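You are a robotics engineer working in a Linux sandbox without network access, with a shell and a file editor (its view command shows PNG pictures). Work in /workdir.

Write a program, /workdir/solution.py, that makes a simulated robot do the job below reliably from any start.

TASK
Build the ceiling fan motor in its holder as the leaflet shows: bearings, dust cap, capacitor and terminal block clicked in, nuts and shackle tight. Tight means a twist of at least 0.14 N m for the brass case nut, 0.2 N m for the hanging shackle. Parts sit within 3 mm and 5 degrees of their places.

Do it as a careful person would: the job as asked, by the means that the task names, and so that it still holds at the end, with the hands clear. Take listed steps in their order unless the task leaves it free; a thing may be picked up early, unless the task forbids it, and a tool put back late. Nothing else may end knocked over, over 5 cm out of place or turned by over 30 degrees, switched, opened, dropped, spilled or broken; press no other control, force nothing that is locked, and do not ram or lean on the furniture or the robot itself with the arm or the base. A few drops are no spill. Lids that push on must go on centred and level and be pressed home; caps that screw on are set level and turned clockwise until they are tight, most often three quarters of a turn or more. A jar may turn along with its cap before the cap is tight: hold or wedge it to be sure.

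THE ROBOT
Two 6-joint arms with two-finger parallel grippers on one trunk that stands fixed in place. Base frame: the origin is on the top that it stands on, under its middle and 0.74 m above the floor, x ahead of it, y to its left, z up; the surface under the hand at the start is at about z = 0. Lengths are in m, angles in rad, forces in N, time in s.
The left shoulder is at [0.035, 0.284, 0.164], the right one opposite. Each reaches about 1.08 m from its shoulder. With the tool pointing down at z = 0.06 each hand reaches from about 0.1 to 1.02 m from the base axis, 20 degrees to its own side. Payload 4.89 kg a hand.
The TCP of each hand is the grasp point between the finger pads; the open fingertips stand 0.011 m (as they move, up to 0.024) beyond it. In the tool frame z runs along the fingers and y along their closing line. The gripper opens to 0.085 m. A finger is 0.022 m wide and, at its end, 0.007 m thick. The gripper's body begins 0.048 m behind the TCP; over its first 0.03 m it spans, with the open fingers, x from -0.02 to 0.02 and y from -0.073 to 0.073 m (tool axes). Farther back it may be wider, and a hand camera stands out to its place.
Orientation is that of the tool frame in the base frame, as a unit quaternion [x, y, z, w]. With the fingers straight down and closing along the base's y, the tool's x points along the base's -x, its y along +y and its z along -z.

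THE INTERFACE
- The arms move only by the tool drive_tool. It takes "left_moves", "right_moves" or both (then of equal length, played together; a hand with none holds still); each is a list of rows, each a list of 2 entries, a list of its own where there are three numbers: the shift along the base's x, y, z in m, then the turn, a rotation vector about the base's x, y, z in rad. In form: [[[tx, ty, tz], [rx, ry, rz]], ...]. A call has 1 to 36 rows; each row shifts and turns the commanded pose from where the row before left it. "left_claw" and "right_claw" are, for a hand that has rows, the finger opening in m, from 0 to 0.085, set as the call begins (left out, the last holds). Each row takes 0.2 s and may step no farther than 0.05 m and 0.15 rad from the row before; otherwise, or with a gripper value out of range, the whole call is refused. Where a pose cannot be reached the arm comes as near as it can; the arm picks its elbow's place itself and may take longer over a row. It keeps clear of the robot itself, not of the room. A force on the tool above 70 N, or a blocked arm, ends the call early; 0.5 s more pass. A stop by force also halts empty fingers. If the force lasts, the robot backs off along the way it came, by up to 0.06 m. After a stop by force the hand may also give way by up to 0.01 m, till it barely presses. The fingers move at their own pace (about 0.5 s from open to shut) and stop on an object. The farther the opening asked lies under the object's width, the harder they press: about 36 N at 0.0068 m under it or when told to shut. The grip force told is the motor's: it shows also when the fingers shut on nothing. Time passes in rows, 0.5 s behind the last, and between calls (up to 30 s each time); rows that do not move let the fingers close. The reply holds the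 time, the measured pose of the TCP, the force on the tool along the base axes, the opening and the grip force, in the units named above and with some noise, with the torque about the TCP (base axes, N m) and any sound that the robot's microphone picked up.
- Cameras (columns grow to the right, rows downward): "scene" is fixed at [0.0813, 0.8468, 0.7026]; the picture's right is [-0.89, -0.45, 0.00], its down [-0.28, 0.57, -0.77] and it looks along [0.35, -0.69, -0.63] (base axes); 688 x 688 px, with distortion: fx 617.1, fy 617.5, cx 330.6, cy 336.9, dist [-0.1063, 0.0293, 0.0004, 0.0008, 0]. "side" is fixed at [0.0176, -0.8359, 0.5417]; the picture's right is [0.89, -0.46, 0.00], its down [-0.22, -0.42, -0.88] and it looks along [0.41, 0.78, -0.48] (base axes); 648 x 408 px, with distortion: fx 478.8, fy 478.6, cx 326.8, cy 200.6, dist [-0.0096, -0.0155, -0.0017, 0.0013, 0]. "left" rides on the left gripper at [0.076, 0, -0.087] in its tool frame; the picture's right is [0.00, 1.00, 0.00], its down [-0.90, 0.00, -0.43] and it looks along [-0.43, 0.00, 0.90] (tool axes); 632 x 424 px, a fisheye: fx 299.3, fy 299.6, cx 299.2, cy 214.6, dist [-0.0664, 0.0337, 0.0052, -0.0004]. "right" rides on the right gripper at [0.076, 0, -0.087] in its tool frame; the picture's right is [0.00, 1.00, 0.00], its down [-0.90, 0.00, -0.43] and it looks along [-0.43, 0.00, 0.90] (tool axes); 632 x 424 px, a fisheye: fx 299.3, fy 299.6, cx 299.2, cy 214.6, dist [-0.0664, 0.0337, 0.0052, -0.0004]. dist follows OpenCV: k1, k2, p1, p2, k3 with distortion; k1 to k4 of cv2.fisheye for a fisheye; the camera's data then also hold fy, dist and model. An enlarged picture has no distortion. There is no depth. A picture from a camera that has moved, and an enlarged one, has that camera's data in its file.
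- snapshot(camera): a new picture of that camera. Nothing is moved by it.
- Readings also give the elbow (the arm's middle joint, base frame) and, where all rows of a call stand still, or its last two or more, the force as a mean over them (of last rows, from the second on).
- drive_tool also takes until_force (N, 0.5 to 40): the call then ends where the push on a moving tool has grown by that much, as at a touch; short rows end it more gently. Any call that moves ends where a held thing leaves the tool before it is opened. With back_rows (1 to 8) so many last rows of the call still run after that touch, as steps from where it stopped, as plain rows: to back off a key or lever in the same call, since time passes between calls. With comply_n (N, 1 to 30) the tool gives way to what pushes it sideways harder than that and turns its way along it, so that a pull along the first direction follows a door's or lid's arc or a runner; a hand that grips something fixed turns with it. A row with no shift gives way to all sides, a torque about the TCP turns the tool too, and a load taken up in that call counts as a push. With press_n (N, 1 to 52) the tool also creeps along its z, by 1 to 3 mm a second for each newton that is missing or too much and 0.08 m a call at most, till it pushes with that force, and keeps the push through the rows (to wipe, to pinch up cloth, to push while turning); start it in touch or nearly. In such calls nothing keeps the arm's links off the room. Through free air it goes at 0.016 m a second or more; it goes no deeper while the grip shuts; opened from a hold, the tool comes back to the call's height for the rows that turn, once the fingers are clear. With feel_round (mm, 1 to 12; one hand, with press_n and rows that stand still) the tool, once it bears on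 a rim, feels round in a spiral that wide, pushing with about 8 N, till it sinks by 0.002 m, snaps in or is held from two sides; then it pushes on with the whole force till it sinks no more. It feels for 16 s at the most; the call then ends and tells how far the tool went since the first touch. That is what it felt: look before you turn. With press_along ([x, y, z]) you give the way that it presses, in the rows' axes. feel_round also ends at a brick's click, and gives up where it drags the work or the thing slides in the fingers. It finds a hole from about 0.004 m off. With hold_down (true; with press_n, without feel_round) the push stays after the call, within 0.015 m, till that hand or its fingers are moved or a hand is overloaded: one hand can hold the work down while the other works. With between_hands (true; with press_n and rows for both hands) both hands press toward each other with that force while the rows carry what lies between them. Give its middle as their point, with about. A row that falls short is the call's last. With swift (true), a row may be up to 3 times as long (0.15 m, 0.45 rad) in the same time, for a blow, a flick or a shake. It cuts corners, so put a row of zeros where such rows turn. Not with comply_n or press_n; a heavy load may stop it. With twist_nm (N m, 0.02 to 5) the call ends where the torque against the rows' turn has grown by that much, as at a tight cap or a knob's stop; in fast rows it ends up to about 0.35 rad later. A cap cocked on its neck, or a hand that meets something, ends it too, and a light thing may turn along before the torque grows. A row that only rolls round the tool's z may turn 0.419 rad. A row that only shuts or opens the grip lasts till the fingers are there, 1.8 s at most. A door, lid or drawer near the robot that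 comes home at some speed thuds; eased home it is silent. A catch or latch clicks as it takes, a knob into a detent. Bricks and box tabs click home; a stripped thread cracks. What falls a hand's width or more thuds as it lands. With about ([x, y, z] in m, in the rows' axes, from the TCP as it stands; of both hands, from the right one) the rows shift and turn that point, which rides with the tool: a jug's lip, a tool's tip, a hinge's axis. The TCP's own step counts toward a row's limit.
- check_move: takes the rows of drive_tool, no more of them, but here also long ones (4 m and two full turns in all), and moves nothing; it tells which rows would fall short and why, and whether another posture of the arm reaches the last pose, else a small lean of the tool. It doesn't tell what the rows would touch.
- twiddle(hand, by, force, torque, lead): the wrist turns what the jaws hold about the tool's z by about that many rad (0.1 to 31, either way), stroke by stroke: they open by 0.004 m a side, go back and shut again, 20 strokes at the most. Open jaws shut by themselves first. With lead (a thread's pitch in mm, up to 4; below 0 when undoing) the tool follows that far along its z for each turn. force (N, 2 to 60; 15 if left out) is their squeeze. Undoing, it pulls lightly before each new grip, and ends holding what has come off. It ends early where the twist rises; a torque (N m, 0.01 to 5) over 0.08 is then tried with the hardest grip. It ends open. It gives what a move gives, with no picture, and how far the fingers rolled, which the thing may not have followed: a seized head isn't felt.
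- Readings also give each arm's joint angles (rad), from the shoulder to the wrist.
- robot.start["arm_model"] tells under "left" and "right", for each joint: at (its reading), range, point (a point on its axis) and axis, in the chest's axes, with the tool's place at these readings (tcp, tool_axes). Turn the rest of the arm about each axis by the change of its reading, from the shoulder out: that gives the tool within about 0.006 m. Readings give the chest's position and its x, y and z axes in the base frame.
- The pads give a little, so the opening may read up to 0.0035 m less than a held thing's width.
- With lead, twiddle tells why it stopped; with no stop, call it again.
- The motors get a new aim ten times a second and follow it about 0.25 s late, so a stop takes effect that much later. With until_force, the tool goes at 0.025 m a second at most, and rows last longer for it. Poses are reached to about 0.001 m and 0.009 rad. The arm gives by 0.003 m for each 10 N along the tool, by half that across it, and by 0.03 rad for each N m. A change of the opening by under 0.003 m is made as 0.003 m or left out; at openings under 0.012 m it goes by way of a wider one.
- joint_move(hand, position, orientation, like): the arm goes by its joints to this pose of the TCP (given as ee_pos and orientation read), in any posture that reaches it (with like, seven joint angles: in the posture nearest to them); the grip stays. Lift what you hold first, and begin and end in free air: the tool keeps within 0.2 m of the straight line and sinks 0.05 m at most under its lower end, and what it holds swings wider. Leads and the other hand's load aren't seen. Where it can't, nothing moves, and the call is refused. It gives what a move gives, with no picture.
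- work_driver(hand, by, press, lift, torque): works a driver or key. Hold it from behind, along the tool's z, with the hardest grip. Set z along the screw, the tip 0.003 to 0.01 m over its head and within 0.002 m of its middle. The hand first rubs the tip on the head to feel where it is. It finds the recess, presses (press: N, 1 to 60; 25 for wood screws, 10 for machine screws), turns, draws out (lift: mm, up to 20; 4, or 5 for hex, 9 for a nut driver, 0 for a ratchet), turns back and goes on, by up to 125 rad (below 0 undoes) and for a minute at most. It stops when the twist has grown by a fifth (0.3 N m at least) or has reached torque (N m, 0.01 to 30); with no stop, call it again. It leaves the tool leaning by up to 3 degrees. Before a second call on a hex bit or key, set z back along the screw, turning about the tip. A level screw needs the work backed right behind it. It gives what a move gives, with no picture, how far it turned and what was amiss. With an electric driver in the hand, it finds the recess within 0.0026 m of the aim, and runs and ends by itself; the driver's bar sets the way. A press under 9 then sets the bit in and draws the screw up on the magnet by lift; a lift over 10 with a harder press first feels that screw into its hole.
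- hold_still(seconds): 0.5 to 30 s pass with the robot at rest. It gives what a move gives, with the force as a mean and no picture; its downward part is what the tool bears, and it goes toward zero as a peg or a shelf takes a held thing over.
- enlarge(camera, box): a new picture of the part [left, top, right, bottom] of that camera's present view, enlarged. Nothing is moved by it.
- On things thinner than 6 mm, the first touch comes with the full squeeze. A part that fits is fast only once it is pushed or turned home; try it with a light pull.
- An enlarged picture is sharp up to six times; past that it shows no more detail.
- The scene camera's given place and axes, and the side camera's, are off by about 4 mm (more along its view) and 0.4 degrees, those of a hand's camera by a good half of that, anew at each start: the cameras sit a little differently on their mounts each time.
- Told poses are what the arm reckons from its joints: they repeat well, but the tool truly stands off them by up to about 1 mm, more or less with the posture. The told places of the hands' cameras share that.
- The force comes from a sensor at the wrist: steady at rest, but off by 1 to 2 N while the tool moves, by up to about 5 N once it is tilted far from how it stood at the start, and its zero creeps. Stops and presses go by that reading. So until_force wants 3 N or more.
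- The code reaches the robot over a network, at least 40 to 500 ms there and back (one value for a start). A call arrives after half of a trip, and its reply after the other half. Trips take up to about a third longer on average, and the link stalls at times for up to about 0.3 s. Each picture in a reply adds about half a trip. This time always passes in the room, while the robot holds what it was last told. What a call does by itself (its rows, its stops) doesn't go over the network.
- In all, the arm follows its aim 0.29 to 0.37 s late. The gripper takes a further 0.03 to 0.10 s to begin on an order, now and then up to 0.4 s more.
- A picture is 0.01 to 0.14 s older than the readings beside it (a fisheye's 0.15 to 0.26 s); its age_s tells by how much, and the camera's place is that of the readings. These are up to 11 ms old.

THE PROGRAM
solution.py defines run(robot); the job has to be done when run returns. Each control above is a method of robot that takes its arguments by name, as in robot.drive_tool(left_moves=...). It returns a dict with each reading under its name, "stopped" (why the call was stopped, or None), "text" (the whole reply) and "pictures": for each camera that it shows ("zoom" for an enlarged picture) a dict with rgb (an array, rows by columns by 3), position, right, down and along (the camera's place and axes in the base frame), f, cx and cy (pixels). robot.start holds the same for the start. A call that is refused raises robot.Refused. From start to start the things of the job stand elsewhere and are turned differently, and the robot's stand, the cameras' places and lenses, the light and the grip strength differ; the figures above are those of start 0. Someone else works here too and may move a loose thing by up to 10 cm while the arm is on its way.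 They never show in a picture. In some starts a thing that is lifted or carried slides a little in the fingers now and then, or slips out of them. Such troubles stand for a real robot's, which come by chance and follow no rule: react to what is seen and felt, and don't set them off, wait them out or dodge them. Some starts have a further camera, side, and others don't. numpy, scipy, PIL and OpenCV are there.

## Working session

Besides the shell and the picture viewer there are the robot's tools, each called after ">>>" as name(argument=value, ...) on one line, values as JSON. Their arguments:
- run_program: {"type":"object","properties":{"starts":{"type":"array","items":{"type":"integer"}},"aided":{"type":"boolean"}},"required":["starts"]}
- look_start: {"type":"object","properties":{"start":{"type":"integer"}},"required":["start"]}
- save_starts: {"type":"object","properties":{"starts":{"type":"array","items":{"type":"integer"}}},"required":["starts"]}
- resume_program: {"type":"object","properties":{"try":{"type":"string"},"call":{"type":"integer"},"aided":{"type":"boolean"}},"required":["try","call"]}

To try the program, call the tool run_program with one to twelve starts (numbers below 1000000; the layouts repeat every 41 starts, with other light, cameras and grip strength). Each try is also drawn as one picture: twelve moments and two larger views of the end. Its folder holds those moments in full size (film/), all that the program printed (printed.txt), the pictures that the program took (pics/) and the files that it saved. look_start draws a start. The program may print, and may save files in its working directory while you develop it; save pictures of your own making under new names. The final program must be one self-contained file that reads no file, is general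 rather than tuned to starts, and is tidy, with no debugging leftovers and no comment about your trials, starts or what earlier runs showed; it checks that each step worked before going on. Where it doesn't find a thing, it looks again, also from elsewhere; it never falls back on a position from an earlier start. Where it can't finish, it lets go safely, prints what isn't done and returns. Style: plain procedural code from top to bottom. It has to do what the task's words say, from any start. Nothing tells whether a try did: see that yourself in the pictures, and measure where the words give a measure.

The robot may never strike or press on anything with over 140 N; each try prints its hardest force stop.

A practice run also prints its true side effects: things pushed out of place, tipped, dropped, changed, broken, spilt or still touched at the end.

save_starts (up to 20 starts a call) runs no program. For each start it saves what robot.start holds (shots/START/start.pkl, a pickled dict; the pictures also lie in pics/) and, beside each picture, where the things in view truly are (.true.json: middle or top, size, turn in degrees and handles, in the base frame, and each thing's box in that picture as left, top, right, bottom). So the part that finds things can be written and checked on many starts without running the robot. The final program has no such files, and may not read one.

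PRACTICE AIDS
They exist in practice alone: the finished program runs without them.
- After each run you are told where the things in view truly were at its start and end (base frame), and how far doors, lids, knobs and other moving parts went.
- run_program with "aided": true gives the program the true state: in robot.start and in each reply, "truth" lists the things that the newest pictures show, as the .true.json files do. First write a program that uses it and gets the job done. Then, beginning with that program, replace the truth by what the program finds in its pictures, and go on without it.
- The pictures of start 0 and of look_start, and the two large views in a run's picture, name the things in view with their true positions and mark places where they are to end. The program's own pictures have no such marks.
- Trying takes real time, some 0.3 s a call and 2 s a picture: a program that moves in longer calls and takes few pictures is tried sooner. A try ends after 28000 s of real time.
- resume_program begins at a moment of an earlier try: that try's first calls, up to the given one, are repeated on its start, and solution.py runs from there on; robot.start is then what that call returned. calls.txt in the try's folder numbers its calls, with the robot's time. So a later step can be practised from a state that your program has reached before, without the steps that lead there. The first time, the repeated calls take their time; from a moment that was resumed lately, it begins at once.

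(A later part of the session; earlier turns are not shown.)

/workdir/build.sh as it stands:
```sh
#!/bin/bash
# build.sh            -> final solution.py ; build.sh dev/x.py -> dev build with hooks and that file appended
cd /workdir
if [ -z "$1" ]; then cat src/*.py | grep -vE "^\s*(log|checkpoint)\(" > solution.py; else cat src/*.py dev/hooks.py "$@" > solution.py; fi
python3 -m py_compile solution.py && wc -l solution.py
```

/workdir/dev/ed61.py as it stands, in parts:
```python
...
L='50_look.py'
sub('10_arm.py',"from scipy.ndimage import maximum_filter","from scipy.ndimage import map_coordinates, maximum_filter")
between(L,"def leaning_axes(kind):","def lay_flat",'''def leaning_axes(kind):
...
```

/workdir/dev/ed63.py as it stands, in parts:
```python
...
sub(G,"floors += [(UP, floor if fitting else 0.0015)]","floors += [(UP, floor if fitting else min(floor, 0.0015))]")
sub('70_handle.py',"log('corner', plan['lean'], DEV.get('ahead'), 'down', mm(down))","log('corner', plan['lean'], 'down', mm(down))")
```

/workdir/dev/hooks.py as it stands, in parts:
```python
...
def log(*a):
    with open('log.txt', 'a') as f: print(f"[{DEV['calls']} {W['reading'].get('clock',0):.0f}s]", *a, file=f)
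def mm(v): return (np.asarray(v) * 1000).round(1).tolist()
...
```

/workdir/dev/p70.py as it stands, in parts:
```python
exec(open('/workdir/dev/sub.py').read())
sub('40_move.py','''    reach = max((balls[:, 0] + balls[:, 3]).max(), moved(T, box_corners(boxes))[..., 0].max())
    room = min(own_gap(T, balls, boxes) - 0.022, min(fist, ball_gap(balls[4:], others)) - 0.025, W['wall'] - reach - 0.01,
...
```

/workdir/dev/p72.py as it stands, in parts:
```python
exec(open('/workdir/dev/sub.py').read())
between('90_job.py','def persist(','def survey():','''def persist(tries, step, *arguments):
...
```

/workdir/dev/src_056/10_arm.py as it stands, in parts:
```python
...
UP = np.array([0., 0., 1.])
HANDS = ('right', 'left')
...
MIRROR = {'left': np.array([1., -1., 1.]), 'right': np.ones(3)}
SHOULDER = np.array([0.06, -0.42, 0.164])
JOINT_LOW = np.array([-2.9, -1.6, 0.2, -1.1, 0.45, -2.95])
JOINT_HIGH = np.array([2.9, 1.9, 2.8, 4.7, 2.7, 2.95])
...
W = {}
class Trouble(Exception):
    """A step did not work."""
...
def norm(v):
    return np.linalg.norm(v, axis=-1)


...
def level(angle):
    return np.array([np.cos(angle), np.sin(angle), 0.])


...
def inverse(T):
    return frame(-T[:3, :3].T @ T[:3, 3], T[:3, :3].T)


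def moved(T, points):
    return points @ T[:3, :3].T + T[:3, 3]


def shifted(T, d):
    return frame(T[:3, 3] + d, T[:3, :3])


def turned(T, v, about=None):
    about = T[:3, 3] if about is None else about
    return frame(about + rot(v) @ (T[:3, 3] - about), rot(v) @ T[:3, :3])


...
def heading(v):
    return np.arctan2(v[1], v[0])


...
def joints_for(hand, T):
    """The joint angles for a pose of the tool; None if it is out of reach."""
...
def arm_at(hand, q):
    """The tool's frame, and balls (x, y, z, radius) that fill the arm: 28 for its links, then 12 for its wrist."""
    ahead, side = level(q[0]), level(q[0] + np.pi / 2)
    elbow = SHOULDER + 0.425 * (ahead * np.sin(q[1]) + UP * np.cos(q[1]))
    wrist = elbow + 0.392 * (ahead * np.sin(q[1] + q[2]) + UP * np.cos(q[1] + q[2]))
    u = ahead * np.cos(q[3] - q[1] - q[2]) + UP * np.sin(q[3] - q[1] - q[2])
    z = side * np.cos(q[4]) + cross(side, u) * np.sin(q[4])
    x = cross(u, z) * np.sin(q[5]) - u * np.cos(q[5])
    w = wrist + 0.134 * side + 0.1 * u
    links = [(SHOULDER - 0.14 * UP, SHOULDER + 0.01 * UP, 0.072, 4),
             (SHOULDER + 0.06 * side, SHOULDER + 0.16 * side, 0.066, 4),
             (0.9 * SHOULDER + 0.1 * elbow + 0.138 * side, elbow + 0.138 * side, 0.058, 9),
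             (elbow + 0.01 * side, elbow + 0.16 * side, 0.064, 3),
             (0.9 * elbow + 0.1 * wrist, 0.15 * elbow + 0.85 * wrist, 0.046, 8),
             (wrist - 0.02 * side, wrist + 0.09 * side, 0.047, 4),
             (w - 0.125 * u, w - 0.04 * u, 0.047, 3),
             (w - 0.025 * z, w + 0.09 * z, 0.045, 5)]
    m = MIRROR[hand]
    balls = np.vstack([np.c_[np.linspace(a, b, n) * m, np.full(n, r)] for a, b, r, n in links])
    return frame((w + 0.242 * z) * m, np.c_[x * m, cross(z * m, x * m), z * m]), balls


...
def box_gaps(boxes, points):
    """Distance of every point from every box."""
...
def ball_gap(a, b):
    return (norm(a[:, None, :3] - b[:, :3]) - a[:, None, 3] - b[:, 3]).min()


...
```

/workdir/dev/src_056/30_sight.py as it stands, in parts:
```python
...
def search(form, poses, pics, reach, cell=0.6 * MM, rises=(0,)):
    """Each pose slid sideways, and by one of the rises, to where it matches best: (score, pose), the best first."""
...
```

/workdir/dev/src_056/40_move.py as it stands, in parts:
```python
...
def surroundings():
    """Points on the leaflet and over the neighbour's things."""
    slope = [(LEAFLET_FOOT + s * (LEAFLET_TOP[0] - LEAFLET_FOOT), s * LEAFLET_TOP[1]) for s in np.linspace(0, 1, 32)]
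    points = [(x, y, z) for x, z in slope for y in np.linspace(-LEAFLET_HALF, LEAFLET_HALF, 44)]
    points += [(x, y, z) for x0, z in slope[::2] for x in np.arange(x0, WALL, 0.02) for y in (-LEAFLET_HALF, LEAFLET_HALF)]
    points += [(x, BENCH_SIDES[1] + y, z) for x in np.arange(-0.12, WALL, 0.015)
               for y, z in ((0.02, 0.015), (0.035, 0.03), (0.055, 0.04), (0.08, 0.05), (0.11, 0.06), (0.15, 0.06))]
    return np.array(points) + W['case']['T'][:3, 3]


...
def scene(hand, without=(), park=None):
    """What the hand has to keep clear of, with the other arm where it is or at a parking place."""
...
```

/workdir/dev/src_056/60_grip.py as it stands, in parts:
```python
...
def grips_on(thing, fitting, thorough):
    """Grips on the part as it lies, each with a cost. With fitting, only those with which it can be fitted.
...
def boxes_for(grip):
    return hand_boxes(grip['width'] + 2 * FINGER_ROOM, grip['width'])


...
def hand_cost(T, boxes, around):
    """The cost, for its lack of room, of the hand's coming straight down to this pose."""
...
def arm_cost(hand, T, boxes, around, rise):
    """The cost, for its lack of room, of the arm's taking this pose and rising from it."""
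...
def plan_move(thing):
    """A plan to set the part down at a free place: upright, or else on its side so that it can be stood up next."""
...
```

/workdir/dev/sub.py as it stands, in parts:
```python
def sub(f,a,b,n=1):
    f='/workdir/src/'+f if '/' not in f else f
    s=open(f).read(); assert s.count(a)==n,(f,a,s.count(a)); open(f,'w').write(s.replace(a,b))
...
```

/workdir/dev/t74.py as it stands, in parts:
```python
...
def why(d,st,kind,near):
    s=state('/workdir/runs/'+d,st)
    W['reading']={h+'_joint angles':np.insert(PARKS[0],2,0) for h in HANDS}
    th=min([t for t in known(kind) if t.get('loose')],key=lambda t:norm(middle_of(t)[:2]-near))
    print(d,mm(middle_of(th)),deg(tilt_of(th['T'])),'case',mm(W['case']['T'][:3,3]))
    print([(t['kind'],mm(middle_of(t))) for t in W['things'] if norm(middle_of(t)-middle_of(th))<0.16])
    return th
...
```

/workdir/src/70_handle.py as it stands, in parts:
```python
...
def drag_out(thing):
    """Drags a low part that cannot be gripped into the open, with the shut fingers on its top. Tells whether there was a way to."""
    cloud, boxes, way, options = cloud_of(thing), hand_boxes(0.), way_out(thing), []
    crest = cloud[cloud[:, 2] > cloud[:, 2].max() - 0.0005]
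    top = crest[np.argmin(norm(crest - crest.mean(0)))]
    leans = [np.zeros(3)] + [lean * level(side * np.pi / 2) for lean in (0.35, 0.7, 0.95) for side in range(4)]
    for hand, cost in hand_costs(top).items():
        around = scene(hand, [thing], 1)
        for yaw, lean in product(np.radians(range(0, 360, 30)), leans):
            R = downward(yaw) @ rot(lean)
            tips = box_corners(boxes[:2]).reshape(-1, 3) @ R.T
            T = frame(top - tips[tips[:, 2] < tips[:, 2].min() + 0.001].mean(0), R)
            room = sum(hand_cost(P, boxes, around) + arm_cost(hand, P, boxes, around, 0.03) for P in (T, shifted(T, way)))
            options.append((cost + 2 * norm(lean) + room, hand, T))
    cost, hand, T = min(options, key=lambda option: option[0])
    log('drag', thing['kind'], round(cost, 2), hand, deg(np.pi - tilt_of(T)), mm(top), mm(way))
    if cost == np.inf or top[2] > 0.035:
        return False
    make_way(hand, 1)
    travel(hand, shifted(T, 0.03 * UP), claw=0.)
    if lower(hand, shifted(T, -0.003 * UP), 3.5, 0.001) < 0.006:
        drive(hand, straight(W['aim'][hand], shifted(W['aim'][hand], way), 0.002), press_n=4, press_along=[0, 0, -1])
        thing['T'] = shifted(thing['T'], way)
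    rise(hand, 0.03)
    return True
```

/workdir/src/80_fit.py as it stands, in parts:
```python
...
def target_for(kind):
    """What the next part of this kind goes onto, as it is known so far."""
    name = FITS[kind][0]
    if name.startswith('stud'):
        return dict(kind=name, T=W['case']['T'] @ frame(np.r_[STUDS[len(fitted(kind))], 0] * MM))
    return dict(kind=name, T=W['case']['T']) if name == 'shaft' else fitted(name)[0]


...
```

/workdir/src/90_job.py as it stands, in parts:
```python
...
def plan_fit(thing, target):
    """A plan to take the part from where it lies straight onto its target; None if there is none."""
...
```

```bash
cd /workdir && python3 - <<'EOF'
exec(open('/workdir/dev/sub.py').read())
sub('10_arm.py',"SHOULDER + 0.01 * UP, 0.072, 4),","SHOULDER + 0.01 * UP, (0.064, 0.072, 0.072, 0.072), 4),")
sub('40_move.py','''    """Points on the leaflet and over the neighbour's things."""''','''    """Points on the leaflet, over the neighbour's things and round the arms' feet."""''')
sub('40_move.py',"    return np.array(points) + W['case']['T'][:3, 3]\n","""    feet = [(SHOULDER + 0.072 * level(angle) - 0.15 * UP) * MIRROR[hand] for hand in HANDS for angle in np.arange(0, 6.3, 0.2)]
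    return np.vstack([np.array(points) + W['case']['T'][:3, 3], feet])
""")
EOF
cat > dev/t94.py <<'EOF'
__name__='x'; exec(open('/workdir/dev/t74.py').read())
th=why('056_start33','0984','terminal block',(0.16,-0.385)); W['surroundings']=surroundings()
def show(p): print(p and ([p[k] for k in ('hand','park','lean')],round(p['cost'],2),mm((p['T']@p['G'])[:3,3]),mm(p['goal'][:3,3])))
def make_way(*a): raise Trouble('dry')
T0=th['T']
for r in (0.106,0.1,0.095):
  for yaw in (0,45,90):
    th['T']=turned(shifted(T0,(r-0.106)*level(0.34)),np.radians(yaw)*UP); print(r,yaw)
    show(plan_fit(th,target_for('terminal block'))); show(plan_move(th))
    try: drag_out(th)
    except Trouble: pass
EOF
python3 dev/t94.py
```

```text
056_start33 [160.5, -384.6, 8.5] 0.0 case [313.9, 30.8, 0.0]
[('terminal block', [160.5, -384.6, 8.5]), ('shackle', [143.3, -249.2, 13.3])]
0.106 0
None
(['right', 0, -40], np.float64(2.79), [172.0, -381.5, 27.5], [545.0, -305.0, 0.0])
drag terminal block 2.88 right 54.4 [160.2, -384.7, 16.7] [33.8, 9.1, 0.0]
0.106 45
None
None
drag terminal block 2.86 right 54.4 [160.4, -384.9, 16.7] [33.8, 9.1, 0.0]
0.106 90
None
(['right', 0, -40], np.float64(2.66), [171.4, -381.6, 26.8], [545.0, -305.0, 0.0])
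drag terminal block 2.81 right 54.4 [160.6, -385.0, 16.7] [33.8, 9.1, 0.0]
0.1 0
None
None
drag terminal block inf right 0.0 [154.5, -386.7, 16.7] [33.8, 9.1, 0.0]
0.1 45
None
None
drag terminal block inf right 0.0 [154.7, -386.9, 16.7] [33.8, 9.1, 0.0]
0.1 90
None
None
drag terminal block inf right 0.0 [155.0, -387.0, 16.7] [33.8, 9.1, 0.0]
0.095 0
None
None
drag terminal block inf right 0.0 [149.8, -388.4, 16.7] [33.8, 9.1, 0.0]
0.095 45
None
None
drag terminal block inf right 0.0 [150.0, -388.6, 16.7] [33.8, 9.1, 0.0]
0.095 90
None
None
drag terminal block inf right 0.0 [150.3, -388.6, 16.7] [33.8, 9.1, 0.0]
```

```bash
cd /workdir && python3 - <<'EOF'
exec(open('/workdir/dev/sub.py').read())
sub('70_handle.py',"top = crest[np.argmin(norm(crest - crest.mean(0)))]","top = crest[np.argmin(norm(crest - crest.mean(0) - 0.15 * way))]")
EOF
cat >> dev/t94.py <<'EOF'
def parts(hand,T,boxes,around):
    q=joints_for(hand,T)
    if q is None: return None
    balls=arm_at(hand,q)[1]; others=around['balls']
    fist=(box_gaps(boxes,moved(inverse(T),others[:,:3]))-others[:,3]).min()
    h=box_gaps(boxes, moved(inverse(T), balls[:28, :3])) - balls[:28, 3]
    return dict(own=h.min()-0.022,wrist=ball_gap(balls[32:], balls[:17])-0.022,fist=fist-0.025,arms=ball_gap(balls[4:],others)-0.025,floor=(balls[20:,2]-balls[20:,3]).min()-0.015,joint=0.05*min(*(q-JOINT_LOW),*(JOINT_HIGH-q))),np.unravel_index(h.argmin(),h.shape)
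th['T']=shifted(T0,-0.006*level(0.34))
for hand in HANDS:
    around=scene(hand,[th],0); rows=[]
    for g in grips_on(th,False,True):
        T=g['T']@g['G']; p=parts(hand,T,boxes_for(g),around)
        if p: rows.append((min(p[0].values()),min(p[0],key=p[0].get),p[1],g['lean'],round(float(np.degrees(heading(T[:3,2])))),mm(g['width']),mm(T[:3,3]),round(hand_cost(T,boxes_for(g),around),2),round(arm_cost(hand,T,boxes_for(g),around,0.03),2)))
    for r in sorted(rows,key=lambda r:-r[0])[:6]: print('   ',mm(r[0]),*r[1:])
EOF
python3 dev/t94.py | cut -c1-170
```

```text
056_start33 [160.5, -384.6, 8.5] 0.0 case [313.9, 30.8, 0.0]
[('terminal block', [160.5, -384.6, 8.5]), ('shackle', [143.3, -249.2, 13.3])]
0.106 0
None
(['right', 0, -40], np.float64(2.79), [172.0, -381.5, 27.5], [545.0, -305.0, 0.0])
drag terminal block 2.23 right 54.4 [166.7, -382.0, 16.7] [33.8, 9.1, 0.0]
0.106 45
None
None
drag terminal block 2.28 right 54.4 [166.2, -383.8, 16.7] [33.8, 9.1, 0.0]
0.106 90
None
(['right', 0, -40], np.float64(2.66), [171.4, -381.6, 26.8], [545.0, -305.0, 0.0])
drag terminal block 2.25 right 54.4 [166.6, -383.0, 16.8] [33.8, 9.1, 0.0]
0.1 0
None
None
drag terminal block 2.67 right 54.4 [161.0, -384.0, 16.7] [33.8, 9.1, 0.0]
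0.1 45
None
None
drag terminal block 2.91 right 54.4 [160.6, -385.8, 16.7] [33.8, 9.1, 0.0]
0.1 90
None
None
drag terminal block 2.76 right 54.4 [160.9, -385.0, 16.8] [33.8, 9.1, 0.0]
0.095 0
None
None
drag terminal block inf right 0.0 [156.3, -385.7, 16.7] [33.8, 9.1, 0.0]
0.095 45
None
None
drag terminal block inf right 0.0 [155.9, -387.5, 16.7] [33.8, 9.1, 0.0]
0.095 90
None
None
drag terminal block inf right 0.0 [156.2, -386.6, 16.8] [33.8, 9.1, 0.0]
    2.6 own (np.int64(0), np.int64(0)) -40 -165 15.4 [166.4, -383.5, 27.5] 0.15 inf
    2.5 own (np.int64(1), np.int64(0)) 60 -165 15.4 [169.0, -382.7, 23.2] 0.15 inf
    1.0 joint (np.int64(0), np.int64(0)) -60 -165 15.4 [169.0, -382.7, 23.2] inf inf
    0.7 own (np.int64(1), np.int64(0)) 60 -165 15.4 [167.2, -383.2, 23.3] 0.15 inf
    0.7 own (np.int64(0), np.int64(0)) -60 -165 15.4 [167.2, -383.2, 23.3] inf inf
    0.6 own (np.int64(0), np.int64(0)) -50 -165 15.4 [166.2, -383.5, 25.8] 0.67 inf
    -0.5 fist (np.int64(10), np.int64(27)) -60 -165 15.4 [169.0, -382.7, 23.2] inf inf
    -2.3 fist (np.int64(10), np.int64(27)) -60 -165 15.4 [167.2, -383.2, 23.3] inf inf
    -3.9 arms (np.int64(10), np.int64(27)) -50 -165 15.4 [166.2, -383.5, 25.8] 0.67 inf
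    -4.8 arms (np.int64(10), np.int64(27)) -50 -165 15.4 [164.4, -384.0, 25.6] 0.74 inf
    -9.3 fist (np.int64(10), np.int64(27)) 60 -165 15.4 [169.0, -382.7, 23.2] 0.15 inf
    -10.8 fist (np.int64(10), np.int64(27)) 60 -165 15.4 [167.2, -383.2, 23.3] 0.15 inf
```

```bash
cd /workdir && for d in runs/056_start*; do echo "$(basename $d): $(grep TROUBLE $d/log.txt | sed -E 's/^\[([0-9]+) [0-9]+s\] TROUBLE/\1/' | cut -c1-75 | grep -v "no room at the terminal" | tr '\n' ';')"; done; (N=200 timeout 200 python3 dev/sim.py 1-2 | grep -v "is fitted" | tail -8)
```

```text
056_start32: 283 the nut has been moved ;
056_start33: 116 the left hand stopped on its way: stopped in row 4 (left hand): the hel;141 the rotor ring has left the fingers ;168 the rotor ring has left the fingers ;179 the fingers have no room at the rotor ring ;242 the left hand stopped on its way: stopped in row 9 (left hand): the hel;265 the left hand stopped on its way: stopped in row 3 (left hand): the hel;891 the right hand stopped on its way: None ;909 the right hand stopped on its way: None ;
056_start34: 62 the red bearing has been moved ;511 the nut has left the fingers ;
056_start35: 271 the right hand stopped on its way: stopped in row 28 (right hand): the ;293 the right hand stopped on its way: stopped in row 6 (right hand): the h;978 the right hand stopped on its way: stopped in row 23 (right hand): the ;
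056_start36: 123 the left hand stopped on its way: stopped in row 9 (left hand): the hel;308 the nut has left the fingers ;
056_start37: 328 the fingers missed the nut ;
056_start38: 
056_start39: 62 the red bearing has been moved ;
056_start40: 771 the left hand stopped on its way: stopped in row 13 (left hand): the he;
056_start61: 185 the cover has been moved ;
056_start65: 
056_start67: 
1 [366.2, -24.1] 28s/4 rlrrlrrrlrrrrrrlrlr mv:red,spa,nut,sha 
2 [368.5, -19.2] 29s/5 rlrrlrrrllrrrlrlrrr mv:nut,sha 
```

```bash
cd /workdir && python3 - <<'EOF'
import glob,re,collections
C=collections.Counter(); rows=[]
for d in sorted(glob.glob('runs/0[345]*_start*')):
    try: L=open(d+'/log.txt').read().split('\n')
    except: continue
    kind=None; n=0; ev=[]
    for i,l in enumerate(L):
        m=re.search(r'\] hover ([a-z ]+) p',l)
        if m: kind=m.group(1); n+=1
        if 'TROUBLE' in l and ('left the tool' in l or 'has left the fingers' in l or 'slid in the' in l):
            ev.append(f'{kind}#{n}')
            C[kind]+=1
    if ev: rows.append(d[5:]+' '+' '.join(ev))
print('\n'.join(rows[-34:])); print(C)
EOF
```

```text
049_start9 spacer#6
051_start41 washer#7 washer#11
051_start42 red bearing#2 rotor ring#4 washer#11 washer#12 washer#15
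051_start43 washer#8 washer#9 washer#12 washer#14
051_start44 washer#6 washer#10 washer#14 washer#15
051_start45 washer#6 washer#10
051_start46 washer#7 washer#10 washer#12
051_start47 washer#7 washer#8 washer#11
051_start48 washer#7 washer#10 washer#13 washer#16
051_start49 washer#6 washer#8
051_start50 cover#7 washer#9 washer#12
051_start51 rotor ring#2 rotor ring#3
051_start53 washer#8 washer#10 washer#17
052_start41 red bearing#2 nut#12 sleeve#23
052_start43 red bearing#1 spacer#6 blue bearing#20 capacitor#26 shackle#30
052_start44 rotor ring#2 rotor ring#3 dust cap#18
052_start45 stator#3 terminal block#19 canopy#23
052_start46 cover#6 nut#16 nut#19 carrier plate#23 capacitor#26 capacitor#27 shackle#32 shackle#33
052_start47 terminal block#19 canopy#23
052_start48 dust cap#19 carrier plate#23 shackle#30
052_start49 stator#3 nut#15 blue bearing#19 capacitor#27 capacitor#29
052_start50 red bearing#2 spacer#6 nut#16 sleeve#26
052_start54 stator#4 carrier plate#21 shackle#29
052_start55 stator#3 capacitor#26 canopy#29
052_start59 shackle#25
053_start21 rotor ring#5 nut#13 shackle#30
053_start23 nut#10
053_start26 rotor ring#3
053_start29 capacitor#26
056_start33 rotor ring#3 rotor ring#4 rotor ring#5 rotor ring#6 rotor ring#7
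056_start34 nut#15
056_start35 nut#9 nut#10 shackle#28
056_start36 stator#3 nut#10
056_start40 capacitor#19
Counter({'washer': 33, 'nut': 22, 'shackle': 15, 'rotor ring': 13, 'capacitor': 9, 'terminal block': 8, 'red bearing': 7, 'stator': 6, 'spacer': 5, 'canopy': 4, 'cover': 4, 'sleeve': 4, 'blue bearing': 4, 'carrier plate': 3, 'dust cap': 2})
```

```bash
cd /workdir && for d in 056_start36 052_start45 052_start49 052_start54 052_start55; do echo == $d; awk '/hover stator/{f=1} /checkpoint stator /{f=0} f' runs/$d/log.txt | grep -vE "sight|checkpoint|gripped" | cut -c1-200 | head -12; done; grep -n "stator" src/*.py | cut -c1-200
```

```text
== 056_start36
[119 306s] hover stator p043 [0.65 0.65] here [-0.2, 0.2, -0.2] [0.1, 0.0, 0.1] best [-0.2, 0.2, -0.2]
[123 316s]    drive_tool {} -> ['stopped in row 9 (left hand): the held thing left the tool; the commanded pose is now the measured one'] [315.2, -66.3, 223.6] F [-0.6, 0.4, 0.6] M [-0.07, -0.09, 0.01
[123 316s] TROUBLE the left hand stopped on its way: stopped in row 9 (left hand): the held thing left the tool; the commanded pose is now the measured one 
[127 330s] found near stator 0.3 [251.6, -57.3, 77.7]
[147 384s] found again stator 0.55 [221.5, -54.5, 77.8] 34.2
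[151 393s] inspect stator -> stator p054 0.65 [221.5, -55.3, 79.7] moved 2.0 tilt 34.2 
[151 393s] located stator 54 0.65 [221.5, -55.3, 79.7] 34.2
[151 393s] plan ['right', 1, -30] 0.8 -150.0
[157 408s] hover stator p058 [0.61 0.6 ] here [-0.1, 0.2, -0.1] [0.0, -0.0, 0.1] best [-0.1, 0.2, -0.1]
[162 423s] in hand p059 0.44 (0.45, 88, [0.5, -0.2, 0.1], [-0.1, 0.0, 0.1]) (0.6, 140, [-2.3, 0.1, 2.3], [0.1, -1.4, -0.1])
[165 433s] slid to 22.1 [-0.4 -1.4 -6. ]
== 052_start45
[120 287s] hover stator p043 [0.59 0.59] here [0.2, -0.3, -0.1] [-0.2, -0.1, -0.0] best [0.2, -0.3, -0.1]
[126 298s] DROPPED ('stator', 0) at 2 of 16 [402.7, -230.7, 220.2] case [314.7, -70.6]
[126 298s] TROUBLE the right hand stopped on its way: a held thing left the tool
[137 316s] found again stator 0.61 [407.2, -245.0, 81.0] 0.1
[141 331s] inspect stator -> stator p048 0.65 [407.2, -244.7, 81.9] moved 0.9 tilt 0.0 true-est [0.8, 0.7, 0.1]
[141 331s] located stator 48 0.65 [407.2, -244.7, 81.9] 0.0
[141 331s] plan ['right', 1, 0] 0.43 120.0
[147 343s] hover stator p052 [0.61 0.61] here [-0.2, -0.3, -0.2] [-0.2, 0.0, -0.3] best [-0.2, -0.3, -0.2]
[152 356s] in hand p053 0.65 (0.64, 129, [0.1, -0.1, 0.0], [0.2, -0.1, 0.0]) (0.64, 131, [0.5, -0.0, -0.2], [0.2, -0.4, 0.0])
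[154 365s] slid to 21.4 [ 0.3 -0.2 -5.7]
[160 372s]     true-est [0.9, 0.6, -0.5]
== 052_start49
[119 275s] hover stator p043 [0.63 0.63] here [-0.5, -0.1, -0.1] [-0.0, 0.2, -0.2] best [-0.5, -0.1, -0.1]
[122 283s]    drive_tool {} -> ['stopped in row 5 (right hand): the held thing left the tool; the commanded pose is now the measured one'] [440.4, -298.9, 187.2] F [0.1, 0.1, 0.3] M [0.01, 0.03, 0.03]
[122 283s] TROUBLE the stator has left the fingers
[135 304s] found again stator 0.57 [437.9, -299.0, 81.1] 0.1
[139 318s] inspect stator -> stator p048 0.63 [437.9, -298.9, 82.3] moved 1.2 tilt 0.0 true-est [1.1, -0.1, -0.3]
[139 318s] located stator 48 0.63 [437.9, -298.9, 82.3] 0.0
[139 318s] plan ['right', 1, 0] 0.42 75.0
[145 328s] hover stator p052 [0.6 0.6] here [0.0, -0.2, -0.2] [-0.1, 0.0, -0.2] best [0.0, -0.2, -0.2]
[150 340s] in hand p053 0.62 (0.64, 126, [0.6, 0.3, -0.1], [0.2, -0.0, 0.0]) (0.64, 129, [-0.1, 0.4, -0.7], [0.3, 0.8, 0.2])
[152 348s] slid to 21.4 [-0.4  0.3 -2.4]
[158 355s]     true-est [0.5, -0.8, -0.3]
== 052_start54
[136 340s] hover stator p047 [0.59 0.59] here [-0.0, -0.2, -0.2] [-0.1, -0.1, -0.1] best [-0.0, -0.2, -0.2]
[142 354s] DROPPED ('stator', 0) at 8 of 18 [428.4, -108.9, 220.3] case [364.7, -20.0]
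[142 354s] TROUBLE the right hand stopped on its way: a held thing left the tool
[153 375s] found again stator 0.6 [434.8, -150.5, 75.8] 16.5
[157 388s] inspect stator -> stator p052 0.64 [434.9, -150.6, 75.9] moved 0.2 tilt 16.6 true-est [0.1, -0.4, 0.1]
[157 388s] located stator 52 0.64 [434.9, -150.6, 75.9] 16.6
[161 397s] inspect blue bearing -> blue bearing p054 0.93 [480.1, -98.1, 5.5] moved 0.2 tilt 0.0 true-est [-0.1, 0.1, 0.5]
[161 397s] plan ['right', 1, 0] 0.55 75.0
[167 411s] hover stator p058 [0.68 0.69] here [-0.3, 0.1, -0.0] [-0.0, -0.0, 0.2] best [-0.3, 0.1, -0.0]
[173 425s] in hand p059 0.35 (0.34, 40, [0.0, -0.1, 0.0], [-0.3, -0.1, 0.0]) (0.63, 127, [2.6, -0.2, -1.5], [-0.2, 3.7, -0.1])
[175 434s] slid to 23.7 [ 0.1  0.2 -5.2]
[181 441s]     true-est [0.3, -0.1, -1.8]
== 052_start55
[121 332s] hover stator p043 [0.61 0.61] here [-0.2, -0.3, -0.0] [-0.2, 0.1, 0.3] best [-0.2, -0.3, -0.0]
[124 341s]    drive_tool {} -> ['head pan, tilt: [-0.087, 1.065]', 'stopped in row 5 (right hand): the held thing left the tool; the commanded pose is now the measured one'] [453.8, -184.7, 187.8] F [
[124 341s] TROUBLE the stator has left the fingers
[137 365s] found again stator 0.56 [452.4, -186.4, 82.0] 0.2
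[141 380s] inspect stator -> stator p048 0.54 [452.4, -186.8, 82.6] moved 0.7 tilt 0.0 true-est [0.6, -0.2, -0.6]
[141 380s] located stator 48 0.54 [452.4, -186.8, 82.6] 0.0
[141 380s] plan ['right', 1, 0] 0.43 135.0
[147 396s] hover stator p052 [0.66 0.66] here [0.1, 0.2, -0.2] [0.1, 0.2, -0.5] best [0.1, 0.2, -0.2]
[152 412s] in hand p053 0.65 (0.66, 131, [0.2, 0.5, -0.0], [0.2, -0.1, 0.0]) (0.66, 132, [-0.5, 0.5, -0.4], [0.2, 0.7, 0.1])
[154 421s] slid to 21.7 [ 0.2 -0.2 -5.2]
[160 430s]     true-est [0.3, -0.3, -0.4]
src/20_shapes.py:122:        'stator': ([lathe((0, 0, 'any'), (5.9, 0), (5.9, 10), (10.5, 10), (10.5, 37.8), (7.4, 37.8), *upper_shaft),
src/35_find.py:12:         'stator': ('coil', 25, 33, [(UPRIGHT, 0, 0)]),
src/35_find.py:194:        for z in supports(spot, things)[-(kind == 'washer'):] if small else [0.] + [ON_STAND] * (kind == 'stator'):
src/50_look.py:5:SEARCH_ORDER = [['cover'], ['canopy'], ['stator'], ['rotor ring'], ['carrier plate'],
src/50_look.py:9:PIECE_OF = {'shaft': ('stator',), 'stud': ('case',), 'stud in washer': ('case', 'washer')}
src/50_look.py:95:def note_stand(stator):
src/50_look.py:96:    """Notes the wooden stand that a stator hides beneath it."""
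src/50_look.py:98:    W['things'].append(dict(kind='stand', T=frame(stator['T'][:3, 3] * (1, 1, 0))))
src/50_look.py:107:            if known('stator') and not known('stand'):
src/50_look.py:108:                note_stand(known('stator')[0])
src/50_look.py:303:    if kind == 'stator' and ON_STAND / 2 < thing['T'][2, 3] < 2 * ON_STAND and tilt_of(thing['T']) < 0.1:
src/60_grip.py:9:         'stator': (4.9, 116, 148, 100, (-50, 0, 50)),
src/70_handle.py:146:    if thing['kind'] not in ('washer', 'stator'):
src/80_fit.py:9:        'stator': ('case', 43, [39, 31], 27, 23, 22),
src/90_job.py:5:PARTS = ['red bearing', 'rotor ring', 'stator', 'spacer', 'cover', 'washer', 'washer', 'washer', 'nut', 'nut', 'nut',
src/90_job.py:136:    heavy = held and held['kind'] in ('rotor ring', 'stator')
```

```bash
cd /workdir
./build.sh dev/go2.py && rm -rf dev/src_058 && cp -r src dev/src_058 && cat dev/go2.py | head -30
```

```text
2747 solution.py
KINDNAME = {'bright rotor ring': 'rotor ring', 'rewound stator': 'stator', 'brass spacer': 'spacer', 'small copper-brown cover': 'cover', 'case washer': 'washer', 'blue carrier plate': 'carrier plate', 'black rubber sleeve': 'sleeve', 'copper-brown canopy': 'canopy', 'red-sealed bearing': 'red bearing', 'brass case nut': 'nut', 'blue-sealed bearing': 'blue bearing', 'steel dust cap': 'dust cap', 'white can capacitor': 'capacitor', 'terminal block': 'terminal block', 'hanging shackle': 'shackle'}
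def true_off(thing):
    c = [np.array(t.get('middle', t.get('centre'))) - middle_of(thing) for t in DEV['last'].get('truth', DEV.get('truths', [])) if KINDNAME.get(t['name']) == thing['kind']]
    return 'true-est ' + str(mm(min(c, key=norm))) if c else ''
_call2 = call
def call(name, **a):
    r = _call2(name, **a)
    if r.get('truth'): DEV['truths'] = r['truth']
    return r
_inspect, _measure = inspect, measure
def inspect(thing):
    k, m = thing['kind'], middle_of(thing); ok = _inspect(thing)
    log('inspect', k, '->', thing['kind'] if ok else 'NOT THERE', f"p{DEV['n'] - 1:03d}", round(thing['score'], 2), mm(middle_of(thing)), 'moved', round(1000 * norm(middle_of(thing) - m), 1), 'tilt', deg(tilt_of(thing['T'])), true_off(thing))
    return ok
def measure(thing, pics, rises=(0,)):
    s = _measure(thing, pics, rises)
    if true_off(thing): log('   ', true_off(thing))
    return s
_survey, _fit_part, _run, _again = survey, fit_part, run, survey_again
def survey():
    _survey()
    log('things', [(t['kind'], round(t.get('score', 0), 2), mm(middle_of(t))) for t in W['things']])
    log('survey lacks', [k for i, k in enumerate(PARTS) if sum(t['kind'] == k for t in W['things']) <= PARTS[:i].count(k)])
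    checkpoint('survey')
def survey_again():
    _again(); log('things', [(t['kind'], round(t.get('score', 0), 2), mm(middle_of(t))) for t in W['things'] if t.get('loose')])
def fit_part(kind):
    _fit_part(kind); checkpoint(kind.split()[0])
def run(robot):
    try: _run(robot); log('unfitted', unfitted())
```

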